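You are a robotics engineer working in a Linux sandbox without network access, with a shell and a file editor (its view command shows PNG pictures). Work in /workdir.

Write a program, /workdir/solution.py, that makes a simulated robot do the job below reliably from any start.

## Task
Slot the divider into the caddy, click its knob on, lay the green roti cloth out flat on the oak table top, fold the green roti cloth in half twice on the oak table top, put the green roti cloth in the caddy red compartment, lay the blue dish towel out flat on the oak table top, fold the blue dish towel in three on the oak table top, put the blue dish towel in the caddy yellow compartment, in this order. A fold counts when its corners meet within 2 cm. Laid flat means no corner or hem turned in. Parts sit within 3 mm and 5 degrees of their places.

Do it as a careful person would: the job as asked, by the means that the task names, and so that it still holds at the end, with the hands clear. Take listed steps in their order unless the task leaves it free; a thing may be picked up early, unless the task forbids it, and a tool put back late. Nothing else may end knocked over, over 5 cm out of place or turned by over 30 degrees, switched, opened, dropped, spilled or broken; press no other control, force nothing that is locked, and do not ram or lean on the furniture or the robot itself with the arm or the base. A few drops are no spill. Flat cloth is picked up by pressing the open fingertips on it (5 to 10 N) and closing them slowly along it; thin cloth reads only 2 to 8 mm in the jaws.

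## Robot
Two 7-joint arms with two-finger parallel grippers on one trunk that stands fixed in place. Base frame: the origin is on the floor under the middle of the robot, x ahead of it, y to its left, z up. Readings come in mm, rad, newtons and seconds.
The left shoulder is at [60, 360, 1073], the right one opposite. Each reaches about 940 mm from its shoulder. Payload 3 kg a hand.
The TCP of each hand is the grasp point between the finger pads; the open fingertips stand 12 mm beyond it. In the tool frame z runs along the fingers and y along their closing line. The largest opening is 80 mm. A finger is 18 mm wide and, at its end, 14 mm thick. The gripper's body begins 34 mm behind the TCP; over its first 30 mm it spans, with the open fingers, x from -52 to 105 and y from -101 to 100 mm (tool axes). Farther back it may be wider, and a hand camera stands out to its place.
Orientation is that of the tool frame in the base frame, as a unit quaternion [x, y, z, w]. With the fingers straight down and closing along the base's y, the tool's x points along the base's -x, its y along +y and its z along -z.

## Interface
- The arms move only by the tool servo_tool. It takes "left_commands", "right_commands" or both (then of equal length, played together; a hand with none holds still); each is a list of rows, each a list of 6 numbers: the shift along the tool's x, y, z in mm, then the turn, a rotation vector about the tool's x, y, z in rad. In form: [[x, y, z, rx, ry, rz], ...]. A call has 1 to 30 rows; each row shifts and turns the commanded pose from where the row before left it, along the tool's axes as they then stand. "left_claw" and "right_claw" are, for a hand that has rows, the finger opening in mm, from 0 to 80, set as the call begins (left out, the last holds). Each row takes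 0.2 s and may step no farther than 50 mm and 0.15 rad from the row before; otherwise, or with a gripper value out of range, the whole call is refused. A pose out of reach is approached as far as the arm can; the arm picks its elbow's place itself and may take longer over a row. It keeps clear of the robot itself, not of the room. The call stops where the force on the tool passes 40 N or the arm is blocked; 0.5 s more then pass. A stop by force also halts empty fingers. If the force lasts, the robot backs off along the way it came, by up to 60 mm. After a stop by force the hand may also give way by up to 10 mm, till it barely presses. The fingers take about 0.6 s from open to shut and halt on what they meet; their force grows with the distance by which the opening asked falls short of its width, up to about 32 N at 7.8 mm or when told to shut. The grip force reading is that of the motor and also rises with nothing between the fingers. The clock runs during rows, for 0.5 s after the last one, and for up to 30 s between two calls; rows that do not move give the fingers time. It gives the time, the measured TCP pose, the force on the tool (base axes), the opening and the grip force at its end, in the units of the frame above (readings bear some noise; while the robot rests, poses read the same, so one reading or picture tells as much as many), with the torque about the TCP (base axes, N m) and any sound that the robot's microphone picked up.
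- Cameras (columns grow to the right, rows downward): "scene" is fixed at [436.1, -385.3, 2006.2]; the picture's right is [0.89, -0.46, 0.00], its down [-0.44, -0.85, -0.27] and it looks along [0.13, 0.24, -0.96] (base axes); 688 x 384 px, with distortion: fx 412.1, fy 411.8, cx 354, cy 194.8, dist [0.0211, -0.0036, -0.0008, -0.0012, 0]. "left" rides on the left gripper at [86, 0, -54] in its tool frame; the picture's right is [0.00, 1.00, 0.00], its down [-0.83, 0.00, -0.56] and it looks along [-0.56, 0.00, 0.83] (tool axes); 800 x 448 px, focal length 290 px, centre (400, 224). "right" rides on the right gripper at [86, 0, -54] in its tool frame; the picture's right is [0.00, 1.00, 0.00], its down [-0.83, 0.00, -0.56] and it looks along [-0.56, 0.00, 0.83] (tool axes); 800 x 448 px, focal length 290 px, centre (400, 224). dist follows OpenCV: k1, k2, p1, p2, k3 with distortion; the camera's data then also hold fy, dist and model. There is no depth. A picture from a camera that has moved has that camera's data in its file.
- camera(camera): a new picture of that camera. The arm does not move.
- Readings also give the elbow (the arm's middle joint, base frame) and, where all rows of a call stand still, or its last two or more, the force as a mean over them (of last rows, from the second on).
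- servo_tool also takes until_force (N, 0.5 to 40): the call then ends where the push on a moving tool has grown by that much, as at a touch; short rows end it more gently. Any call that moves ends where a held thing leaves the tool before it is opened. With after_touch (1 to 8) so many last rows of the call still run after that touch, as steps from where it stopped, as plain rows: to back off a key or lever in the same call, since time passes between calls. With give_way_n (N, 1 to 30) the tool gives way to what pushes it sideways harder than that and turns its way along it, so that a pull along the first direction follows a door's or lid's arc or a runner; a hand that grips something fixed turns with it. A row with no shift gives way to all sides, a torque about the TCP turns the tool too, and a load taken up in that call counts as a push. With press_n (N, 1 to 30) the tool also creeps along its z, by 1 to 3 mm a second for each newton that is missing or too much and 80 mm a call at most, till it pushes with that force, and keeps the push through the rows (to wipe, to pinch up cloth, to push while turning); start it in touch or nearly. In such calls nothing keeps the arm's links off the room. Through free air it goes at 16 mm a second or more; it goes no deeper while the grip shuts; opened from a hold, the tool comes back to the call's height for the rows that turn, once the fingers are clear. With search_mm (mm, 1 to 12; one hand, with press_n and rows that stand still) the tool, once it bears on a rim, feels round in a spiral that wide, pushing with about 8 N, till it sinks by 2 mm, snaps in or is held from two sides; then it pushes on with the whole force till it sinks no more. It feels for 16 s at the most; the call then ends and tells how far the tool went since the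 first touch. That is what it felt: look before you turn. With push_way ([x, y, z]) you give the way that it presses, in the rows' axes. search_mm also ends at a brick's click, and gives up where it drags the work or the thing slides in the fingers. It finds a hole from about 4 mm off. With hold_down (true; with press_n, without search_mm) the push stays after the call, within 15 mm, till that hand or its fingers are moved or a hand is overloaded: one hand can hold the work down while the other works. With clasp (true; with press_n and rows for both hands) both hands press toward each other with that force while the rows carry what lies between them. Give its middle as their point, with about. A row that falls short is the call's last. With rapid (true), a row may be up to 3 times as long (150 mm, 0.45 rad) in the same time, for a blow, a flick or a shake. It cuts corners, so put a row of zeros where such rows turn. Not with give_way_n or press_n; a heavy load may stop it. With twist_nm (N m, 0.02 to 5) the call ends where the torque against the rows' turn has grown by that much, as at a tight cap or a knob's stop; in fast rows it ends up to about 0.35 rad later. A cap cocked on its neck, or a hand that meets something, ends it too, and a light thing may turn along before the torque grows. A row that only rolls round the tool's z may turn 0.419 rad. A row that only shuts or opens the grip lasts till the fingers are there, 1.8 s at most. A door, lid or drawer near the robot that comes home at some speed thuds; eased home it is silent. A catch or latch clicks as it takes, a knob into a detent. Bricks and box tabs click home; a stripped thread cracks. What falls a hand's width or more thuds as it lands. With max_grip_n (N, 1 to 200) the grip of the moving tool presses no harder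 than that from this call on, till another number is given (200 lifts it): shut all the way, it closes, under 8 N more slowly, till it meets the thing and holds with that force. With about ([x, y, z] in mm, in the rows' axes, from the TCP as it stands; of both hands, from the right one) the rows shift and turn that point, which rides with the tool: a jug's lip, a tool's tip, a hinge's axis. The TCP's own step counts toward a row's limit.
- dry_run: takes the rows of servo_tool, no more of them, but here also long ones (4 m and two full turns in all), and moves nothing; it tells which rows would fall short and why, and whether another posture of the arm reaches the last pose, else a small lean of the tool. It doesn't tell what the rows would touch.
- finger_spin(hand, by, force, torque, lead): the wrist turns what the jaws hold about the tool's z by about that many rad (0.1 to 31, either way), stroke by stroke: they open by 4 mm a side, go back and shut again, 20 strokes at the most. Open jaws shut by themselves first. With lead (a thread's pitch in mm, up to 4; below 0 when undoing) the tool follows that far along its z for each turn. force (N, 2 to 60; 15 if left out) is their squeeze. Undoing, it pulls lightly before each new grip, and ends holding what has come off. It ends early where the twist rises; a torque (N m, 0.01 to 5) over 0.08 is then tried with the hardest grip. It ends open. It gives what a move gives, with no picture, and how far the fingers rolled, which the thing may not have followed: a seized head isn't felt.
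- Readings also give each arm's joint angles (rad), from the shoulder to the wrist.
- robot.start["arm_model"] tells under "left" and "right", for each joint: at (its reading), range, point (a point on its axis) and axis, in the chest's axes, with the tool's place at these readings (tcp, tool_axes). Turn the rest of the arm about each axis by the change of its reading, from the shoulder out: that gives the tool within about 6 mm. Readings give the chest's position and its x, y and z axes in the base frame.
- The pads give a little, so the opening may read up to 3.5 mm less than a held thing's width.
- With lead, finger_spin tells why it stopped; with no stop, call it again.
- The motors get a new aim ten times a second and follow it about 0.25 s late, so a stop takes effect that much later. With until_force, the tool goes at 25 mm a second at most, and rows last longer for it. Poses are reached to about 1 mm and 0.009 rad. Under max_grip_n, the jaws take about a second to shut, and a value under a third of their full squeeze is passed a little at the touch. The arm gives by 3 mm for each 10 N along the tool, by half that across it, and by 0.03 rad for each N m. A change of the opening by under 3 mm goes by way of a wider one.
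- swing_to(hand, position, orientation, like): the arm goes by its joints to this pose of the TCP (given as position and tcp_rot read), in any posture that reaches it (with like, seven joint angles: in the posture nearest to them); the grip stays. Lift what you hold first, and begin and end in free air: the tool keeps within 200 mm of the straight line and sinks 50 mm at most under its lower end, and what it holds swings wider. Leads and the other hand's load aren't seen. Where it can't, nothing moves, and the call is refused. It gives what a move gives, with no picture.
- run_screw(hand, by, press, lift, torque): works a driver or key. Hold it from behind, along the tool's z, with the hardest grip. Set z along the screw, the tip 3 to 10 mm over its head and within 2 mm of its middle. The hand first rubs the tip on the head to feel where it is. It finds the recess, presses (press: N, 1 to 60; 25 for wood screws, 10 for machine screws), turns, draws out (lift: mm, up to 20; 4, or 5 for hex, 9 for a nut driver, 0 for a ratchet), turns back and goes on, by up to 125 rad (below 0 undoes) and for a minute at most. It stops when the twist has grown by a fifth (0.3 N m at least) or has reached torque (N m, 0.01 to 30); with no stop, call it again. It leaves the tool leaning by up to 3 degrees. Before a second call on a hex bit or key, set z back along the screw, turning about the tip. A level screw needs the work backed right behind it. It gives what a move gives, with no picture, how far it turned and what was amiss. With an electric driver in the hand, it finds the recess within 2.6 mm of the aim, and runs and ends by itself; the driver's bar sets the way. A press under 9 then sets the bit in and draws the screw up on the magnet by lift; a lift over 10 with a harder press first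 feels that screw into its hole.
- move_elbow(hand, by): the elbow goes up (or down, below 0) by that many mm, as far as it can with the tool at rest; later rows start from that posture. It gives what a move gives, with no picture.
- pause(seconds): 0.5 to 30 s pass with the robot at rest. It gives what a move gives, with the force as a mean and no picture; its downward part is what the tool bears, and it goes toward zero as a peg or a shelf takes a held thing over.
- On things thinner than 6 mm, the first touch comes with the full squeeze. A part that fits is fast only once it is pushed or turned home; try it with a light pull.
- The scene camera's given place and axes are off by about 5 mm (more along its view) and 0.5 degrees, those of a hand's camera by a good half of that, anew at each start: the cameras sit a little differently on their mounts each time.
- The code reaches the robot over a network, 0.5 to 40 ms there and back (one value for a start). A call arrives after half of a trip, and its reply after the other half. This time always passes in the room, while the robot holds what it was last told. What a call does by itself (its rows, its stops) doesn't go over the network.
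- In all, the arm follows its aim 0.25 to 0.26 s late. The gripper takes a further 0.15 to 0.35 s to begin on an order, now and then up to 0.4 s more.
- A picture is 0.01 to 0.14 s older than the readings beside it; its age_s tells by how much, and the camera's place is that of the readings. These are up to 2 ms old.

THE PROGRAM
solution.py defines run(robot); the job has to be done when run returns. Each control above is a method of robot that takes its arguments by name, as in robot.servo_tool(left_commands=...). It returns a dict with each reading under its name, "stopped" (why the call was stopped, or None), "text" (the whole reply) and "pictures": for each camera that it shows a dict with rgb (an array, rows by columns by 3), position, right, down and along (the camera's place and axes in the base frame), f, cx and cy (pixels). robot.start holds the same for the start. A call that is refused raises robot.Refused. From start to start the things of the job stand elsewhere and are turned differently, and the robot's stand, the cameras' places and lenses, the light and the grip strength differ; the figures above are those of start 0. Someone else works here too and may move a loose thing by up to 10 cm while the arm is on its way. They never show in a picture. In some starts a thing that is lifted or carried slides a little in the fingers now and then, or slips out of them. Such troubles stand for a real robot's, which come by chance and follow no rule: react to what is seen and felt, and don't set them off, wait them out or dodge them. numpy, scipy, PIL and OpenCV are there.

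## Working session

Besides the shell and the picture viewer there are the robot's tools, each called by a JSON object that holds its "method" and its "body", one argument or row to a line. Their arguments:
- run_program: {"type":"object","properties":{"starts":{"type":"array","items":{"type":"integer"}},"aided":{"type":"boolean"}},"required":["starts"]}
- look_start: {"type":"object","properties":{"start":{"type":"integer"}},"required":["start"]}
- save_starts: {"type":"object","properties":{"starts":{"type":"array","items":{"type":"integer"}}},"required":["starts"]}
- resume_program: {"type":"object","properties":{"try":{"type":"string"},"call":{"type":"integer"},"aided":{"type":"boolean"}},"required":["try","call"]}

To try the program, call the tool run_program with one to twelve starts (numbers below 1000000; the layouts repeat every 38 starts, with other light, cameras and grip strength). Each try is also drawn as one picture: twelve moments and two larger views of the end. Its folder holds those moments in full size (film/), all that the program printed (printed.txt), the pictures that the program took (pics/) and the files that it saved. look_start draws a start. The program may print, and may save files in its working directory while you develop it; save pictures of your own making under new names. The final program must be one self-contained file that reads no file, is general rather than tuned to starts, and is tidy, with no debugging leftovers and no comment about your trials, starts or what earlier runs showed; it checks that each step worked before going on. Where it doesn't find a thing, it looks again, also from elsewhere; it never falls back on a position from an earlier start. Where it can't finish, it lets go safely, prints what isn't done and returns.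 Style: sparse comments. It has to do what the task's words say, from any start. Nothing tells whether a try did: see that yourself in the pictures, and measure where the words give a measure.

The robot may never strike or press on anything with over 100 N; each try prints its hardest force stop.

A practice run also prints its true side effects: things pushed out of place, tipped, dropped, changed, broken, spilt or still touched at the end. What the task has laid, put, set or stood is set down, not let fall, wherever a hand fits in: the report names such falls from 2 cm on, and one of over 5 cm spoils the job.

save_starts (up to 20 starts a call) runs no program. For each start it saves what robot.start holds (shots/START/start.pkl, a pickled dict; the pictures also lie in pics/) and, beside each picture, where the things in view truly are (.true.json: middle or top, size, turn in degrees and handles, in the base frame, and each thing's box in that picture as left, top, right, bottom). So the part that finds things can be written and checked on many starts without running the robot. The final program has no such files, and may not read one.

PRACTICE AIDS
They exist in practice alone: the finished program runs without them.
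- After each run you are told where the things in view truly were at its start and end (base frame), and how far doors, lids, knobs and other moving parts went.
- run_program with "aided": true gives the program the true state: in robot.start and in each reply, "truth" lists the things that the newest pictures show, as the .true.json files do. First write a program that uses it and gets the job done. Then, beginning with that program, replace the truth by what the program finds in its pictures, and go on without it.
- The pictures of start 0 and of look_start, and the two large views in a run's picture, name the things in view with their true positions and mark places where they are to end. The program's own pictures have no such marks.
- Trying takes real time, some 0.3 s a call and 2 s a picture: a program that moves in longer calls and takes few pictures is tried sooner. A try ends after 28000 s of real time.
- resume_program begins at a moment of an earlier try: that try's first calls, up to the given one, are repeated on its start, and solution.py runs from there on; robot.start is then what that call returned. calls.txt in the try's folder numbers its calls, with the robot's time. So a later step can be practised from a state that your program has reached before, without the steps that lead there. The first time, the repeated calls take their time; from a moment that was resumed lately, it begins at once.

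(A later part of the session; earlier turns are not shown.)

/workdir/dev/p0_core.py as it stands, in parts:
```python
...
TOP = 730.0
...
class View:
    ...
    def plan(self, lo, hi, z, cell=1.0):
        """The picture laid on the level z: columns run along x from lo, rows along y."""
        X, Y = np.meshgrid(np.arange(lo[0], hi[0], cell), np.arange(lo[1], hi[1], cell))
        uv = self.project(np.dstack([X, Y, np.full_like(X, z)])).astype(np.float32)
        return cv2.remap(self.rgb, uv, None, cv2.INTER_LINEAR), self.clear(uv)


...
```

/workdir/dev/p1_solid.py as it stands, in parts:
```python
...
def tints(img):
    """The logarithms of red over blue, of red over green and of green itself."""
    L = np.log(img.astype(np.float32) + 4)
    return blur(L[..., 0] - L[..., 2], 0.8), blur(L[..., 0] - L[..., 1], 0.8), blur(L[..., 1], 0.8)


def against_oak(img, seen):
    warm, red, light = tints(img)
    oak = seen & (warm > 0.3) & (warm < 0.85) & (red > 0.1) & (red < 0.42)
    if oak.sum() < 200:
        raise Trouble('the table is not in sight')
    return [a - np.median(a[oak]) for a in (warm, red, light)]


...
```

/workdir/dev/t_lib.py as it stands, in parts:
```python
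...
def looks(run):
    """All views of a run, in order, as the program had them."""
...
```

View /workdir/view/a.png

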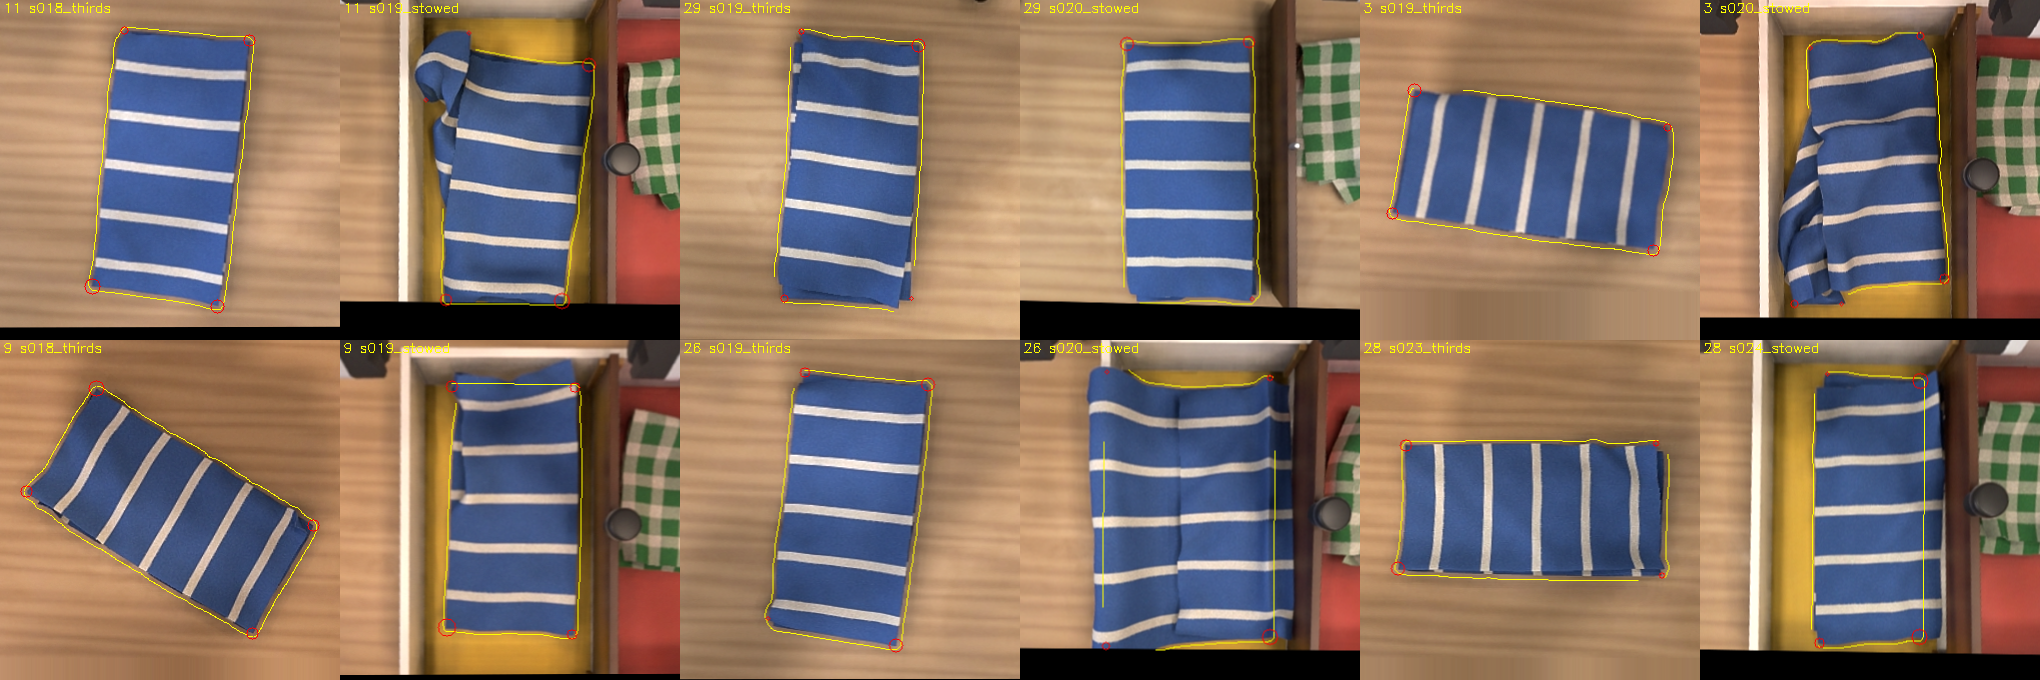

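View /workdir/view/b.png

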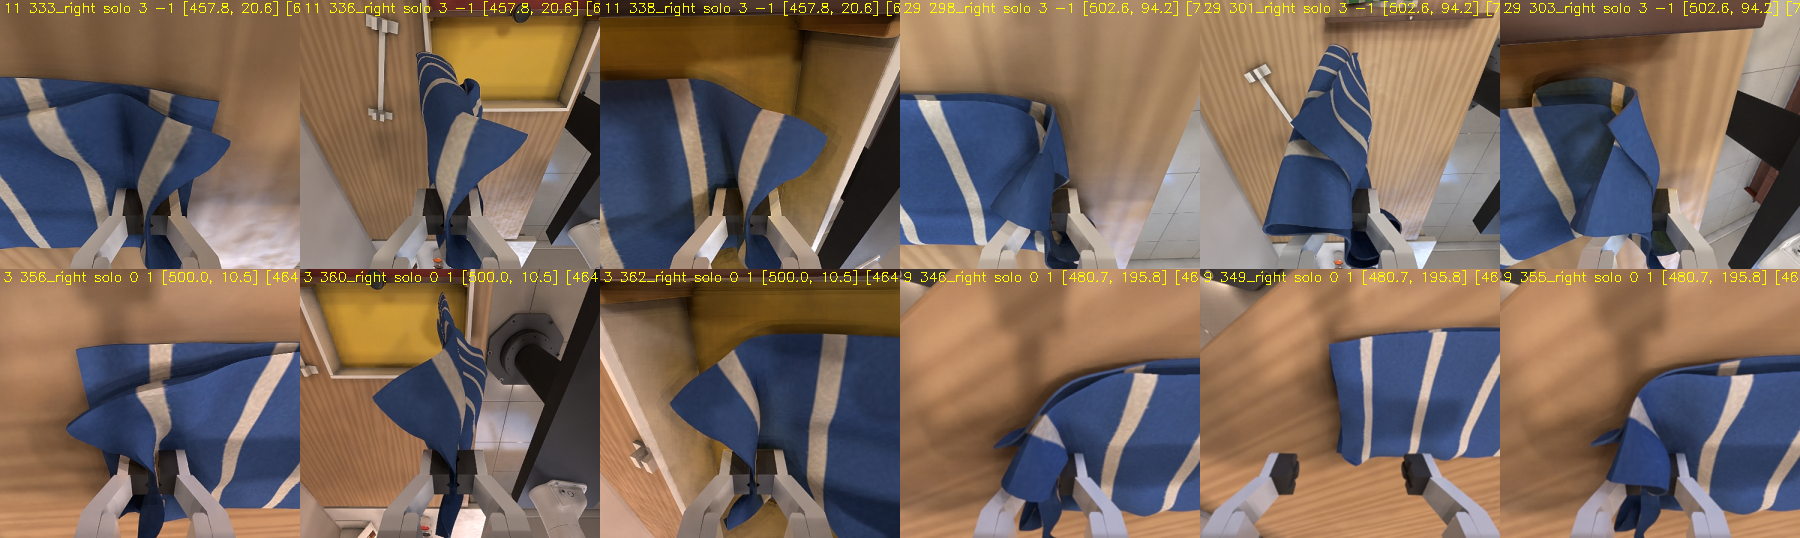

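```bash
cd /workdir; grep -n -B3 -A6 -E '^ended' runs/018_start4/log.txt | grep -A6 -B6 -i 'out of reach' | cut -c1-420 | head -40; cat runs/018_start4/printed.txt; grep -n -A14 '^solo 1' runs/018_start9/log.txt | cut -c1-200; cat dev/t_lib.py; cat dev/mock2.py
```

```text
145-drape [595.6, 153.4] 82.6 256.3 0
146-look 30 left
--
150-widths 50 [2.4, 1.9]
151-look 32 left
152-look 33 right
153:ended t 240.7 ['right hand out of reach, approached as far as the arm can: row 17 (row 17: joint 1 at its end (1 is at the shoulder); short by 20.0 mm and 0.122 rad)'] ('l', [712.2, 221.9, 889.0], [-0.3, 0.0, -0.6], 2.2) ('r', [475.5, 122.3, 888.2], [-0.3, 1.1, -0.7], 1.9)
154:ended t 244.9 ['right hand out of reach, approached as far as the arm can: row 7 (row 7: joint 1, 2 at its end (1 is at the shoulder); short by 9.0 mm and 0.0 rad)'] ('l', [712.6, 220.9, 775.8], [0.8, -0.3, 0.4], 2.2) ('r', [474.6, 121.3, 785.4], [0.7, 0.4, -0.7], 1.9)
155-untwist t 250.8 [] ('l', [500.1, 440.3, 980.4], [0.4, -0.2, 0.0], 60.4) ('r', [474.2, 120.7, 855.8], [0.5, 0.6, -1.2], 60.3)
156-untwist t 256.9 [] ('l', [499.8, 440.3, 980.1], [0.2, 0.1, -0.1], 60.4) ('r', [479.9, -419.9, 959.7], [-0.3, -0.5, 0.5], 60.3)
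157-look 34 left
158-look 35 left
159-look 36 left
160-survey blue 42567 [408.7, 127.0, 359.7, 117.1] [24.6, 9.9, 36.8, 22.8] [(164, 91), (340, 85), (438, 123), (656, 136), (792, 76)] [(297, 0.0), (561, 0.0), (792, 0.84), (868, 0.03)]
RETRY RETRY rigid 76 onel onel | 36 skew | 46 hem | 83 283 293 284 291 d4 [2.4, 1.9] TROUBLE a pose was out of reach
257
| 42 onel | 33 skew | 57 skew | 86 237 301 273 391 d11 hem | 97 383 249 382 259 d15 hem | 98 377 254 387 258 d18 hem | 98 378 257 384 258 d11 hem | 98 383 254 384 259 d14 hem | 98 380 256 385 259 d16 hem | 97 387 254 376 257 d13 hem | 96 251 385 253 377 d19 hem | 99 260 384 251 386 d9 onel TROUBLE it would not lie flat
672 real 2394
176:solo 1 1 [625.6, 149.5] [535.1, -366.8] [652.1, -367.0]
177-look 40 right
178-press t 385.1 ['stops so far: 2, the hardest at 40 N'] ('l', [496.2, 541.0, 975.5], [0.4, 0.8, -0.2], 60.0) ('r', [623.9, 148.1, 744.2], [0.3, -1.6, 7.1], 60.1)
179-pinch t 388.1 ['stops so far: 2, the hardest at 40 N'] ('l', [496.2, 541.0, 975.5], [-0.2, 0.2, -0.2], 60.0) ('r', [624.3, 148.7, 744.4], [1.0, -1.4, 7.0], 4.9)
180-widths 60 [4.9]
181-look 41 right
182-look 42 right
183-laid t 399.3 ['stops so far: 2, the hardest at 40 N'] ('l', [496.0, 541.3, 975.4], [0.2, 0.9, 0.3], 60.0) ('r', [650.6, -368.9, 763.4], [0.3, -0.5, 0.5], 4.5)
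184-look 43 right
185-look 44 right
186-refit [5810.3, -2782.5, 7307.0] -1.0 79.4
187-look 45 left
188-look 46 left
189-survey blue 41138 [299.5, 153.8, 385.8, 235.4] [50.3, 34.1, 25.7, 10.2] [(689, 171)] [(232, 0.02), (689, 0.0)]
190-press t 416.8 ['stops so far: 2, the hardest at 40 N'] ('l', [442.5, 588.2, 742.4], [0.1, -0.3, 4.1], 42.1) ('r', [479.9, -422.9, 953.5], [0.1, -0.3, 1.2], 41.8)
import json,pickle,glob,sys,time
for f in ('p0_core','p1_solid'): exec(open(f'/workdir/dev/{f}.py').read())
np.set_printoptions(precision=2,suppress=True,linewidth=160)
def load(path,width=80,mount=None):
    j=json.load(open(path[:-4]+'.json')); j['rgb']=cv2.imread(path)[:,:,::-1].copy()
    return View(j,None,width,np.zeros(6) if mount is None else mount)
def overlay(v,items,out=None,sc=1,box=None):
    im=cv2.resize(v.rgb[:,:,::-1],None,fx=sc,fy=sc,interpolation=cv2.INTER_CUBIC)
    for shape,pose in items:
        for a,b,_ in shape.edges(v,pose):
            uv=(v.project(pose[0]+np.array([a,b])@pose[1].T)+0.5)*sc-0.5
            if abs(uv).max()<9000: cv2.line(im,tuple(np.int32(uv[0]*16)),tuple(np.int32(uv[1]*16)),(0,255,0),1,cv2.LINE_AA,4)
    if box is not None:
        c=np.int32(v.project(items[0][1][0])*sc); im=cv2.copyMakeBorder(im,box,box,box,box,0)[c[1]:c[1]+2*box,c[0]:c[0]+2*box]
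    if out: cv2.imwrite(out,im)
    return im
def yawd(R): return math.degrees(math.atan2(R[1,0],R[0,0]))
def looks(run):
    """All views of a run, in order, as the program had them."""
    pk=sorted(glob.glob(f'/workdir/runs/{run}/k*.pkl')); pics=sorted(p for p in glob.glob(f'/workdir/runs/{run}/pics/*.png') if '/000_' not in p)
    out=[]
    for k,p in zip(pk,pics):
        v=View.__new__(View); v.__dict__=pickle.load(open(k,'rb')); v.path=p; v.hand=k[:-4].split('_')[-1]; assert v.hand in p
        v.rgb=cv2.imread(p)[:,:,::-1].copy(); out.append(v)
    return out
import sys, os, glob, importlib.util, numpy as np, pickle
sys.path.insert(0,'/workdir/dev')
from mock import Mock
os.makedirs('/tmp/mock',exist_ok=True); os.chdir('/tmp/mock')
spec=importlib.util.spec_from_file_location('sol','/workdir/solution.py'); m=importlib.util.module_from_spec(spec); spec.loader.exec_module(m)
class M(Mock):
    def servo_tool(s,**kw):
        r=Mock.servo_tool(s,**kw)
        for h in ('left','right'): r[h+'_ft_force']=[0,0,7]
        return r
for a in sys.argv[1:]:
    sid=int(a.split('start')[1]); colour=a.split(':')[0]; a=a.split(':')[1]
    vs=sorted(glob.glob(f'/workdir/runs/{a}/v*.pkl'))
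    r=M(sid,vs); T={t['name']:t for t in r.start['truth']}; tc=np.array(T['oak table top']['top'][:2])
    arms=m.Arms(r); b=m.Bench(arms); b.table=tc; b.caddy=(m.at(tc+(-150,-328),730),np.eye(3)); b.holder=(m.at(tc+(100,-200),760),m.turn(m.UP,1.57))
    F=m.Folder(b,colour); print('==',a)
    try:
        if colour=='green': F.trawl_across(F.survey()); m.Folder(b,'blue').set_aside() if 0 else None
        q=F.flatten()
        if colour=='green':
            q=F.halve_twice(q); m.closeup(F,q[3],-0.6,35,'left'); F.stow_solo(q,[1]); F.stowed()
        else:
            q=F.in_three(q); F.stow_solo(q,[0,2]); F.stow_duo(q); F.stowed()
        F.recover(); F.set_aside()
    except m.Trouble as e: print('TROUBLE',e)
    print('clock',r.r['clock'])
```

```bash
cd /workdir; cat > /tmp/t1.py <<'E'
exec(open('/workdir/dev/t_lib.py').read()); exec(open('/workdir/dev/p1_sheet.py').read())
ims=[]
for run,k,c in (('018_start9',44,(580,-367)),('018_start9',61,(580,-180))):
    L=looks(run); v=L[min(k,len(L))-1]
    c=np.array(c); img,seen=v.plan(c-300,c+300,TOP+10)
    warm,red,light=against_oak(img,seen)
    w0,r0,_=tints(img); print('oak',np.median(w0-warm),np.median(r0-red))
    f=lambda a:cv2.applyColorMap(np.clip(a*100+128,0,255).astype(np.uint8),cv2.COLORMAP_JET)
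    ims.append(np.hstack([img[...,::-1],f(warm),f(red),f(warm-red)]))
    sub=(slice(250,350),slice(290,360)); print(np.percentile(red[sub],[5,20,50]),np.percentile(warm[sub],[5,20,50,90]))
cv2.imwrite('view/a.png',cv2.resize(np.vstack(ims),None,fx=.7,fy=.7))
E
python /tmp/t1.py
```

```text
oak 0.3383314 0.17277463
[-0.64 -0.54 -0.14] [-0.25 -0.18 -0.08 -0.05]
oak 0.585745 0.29107133
[-0.29 -0.29 -0.29] [-0.59 -0.59 -0.59 -0.59]
```

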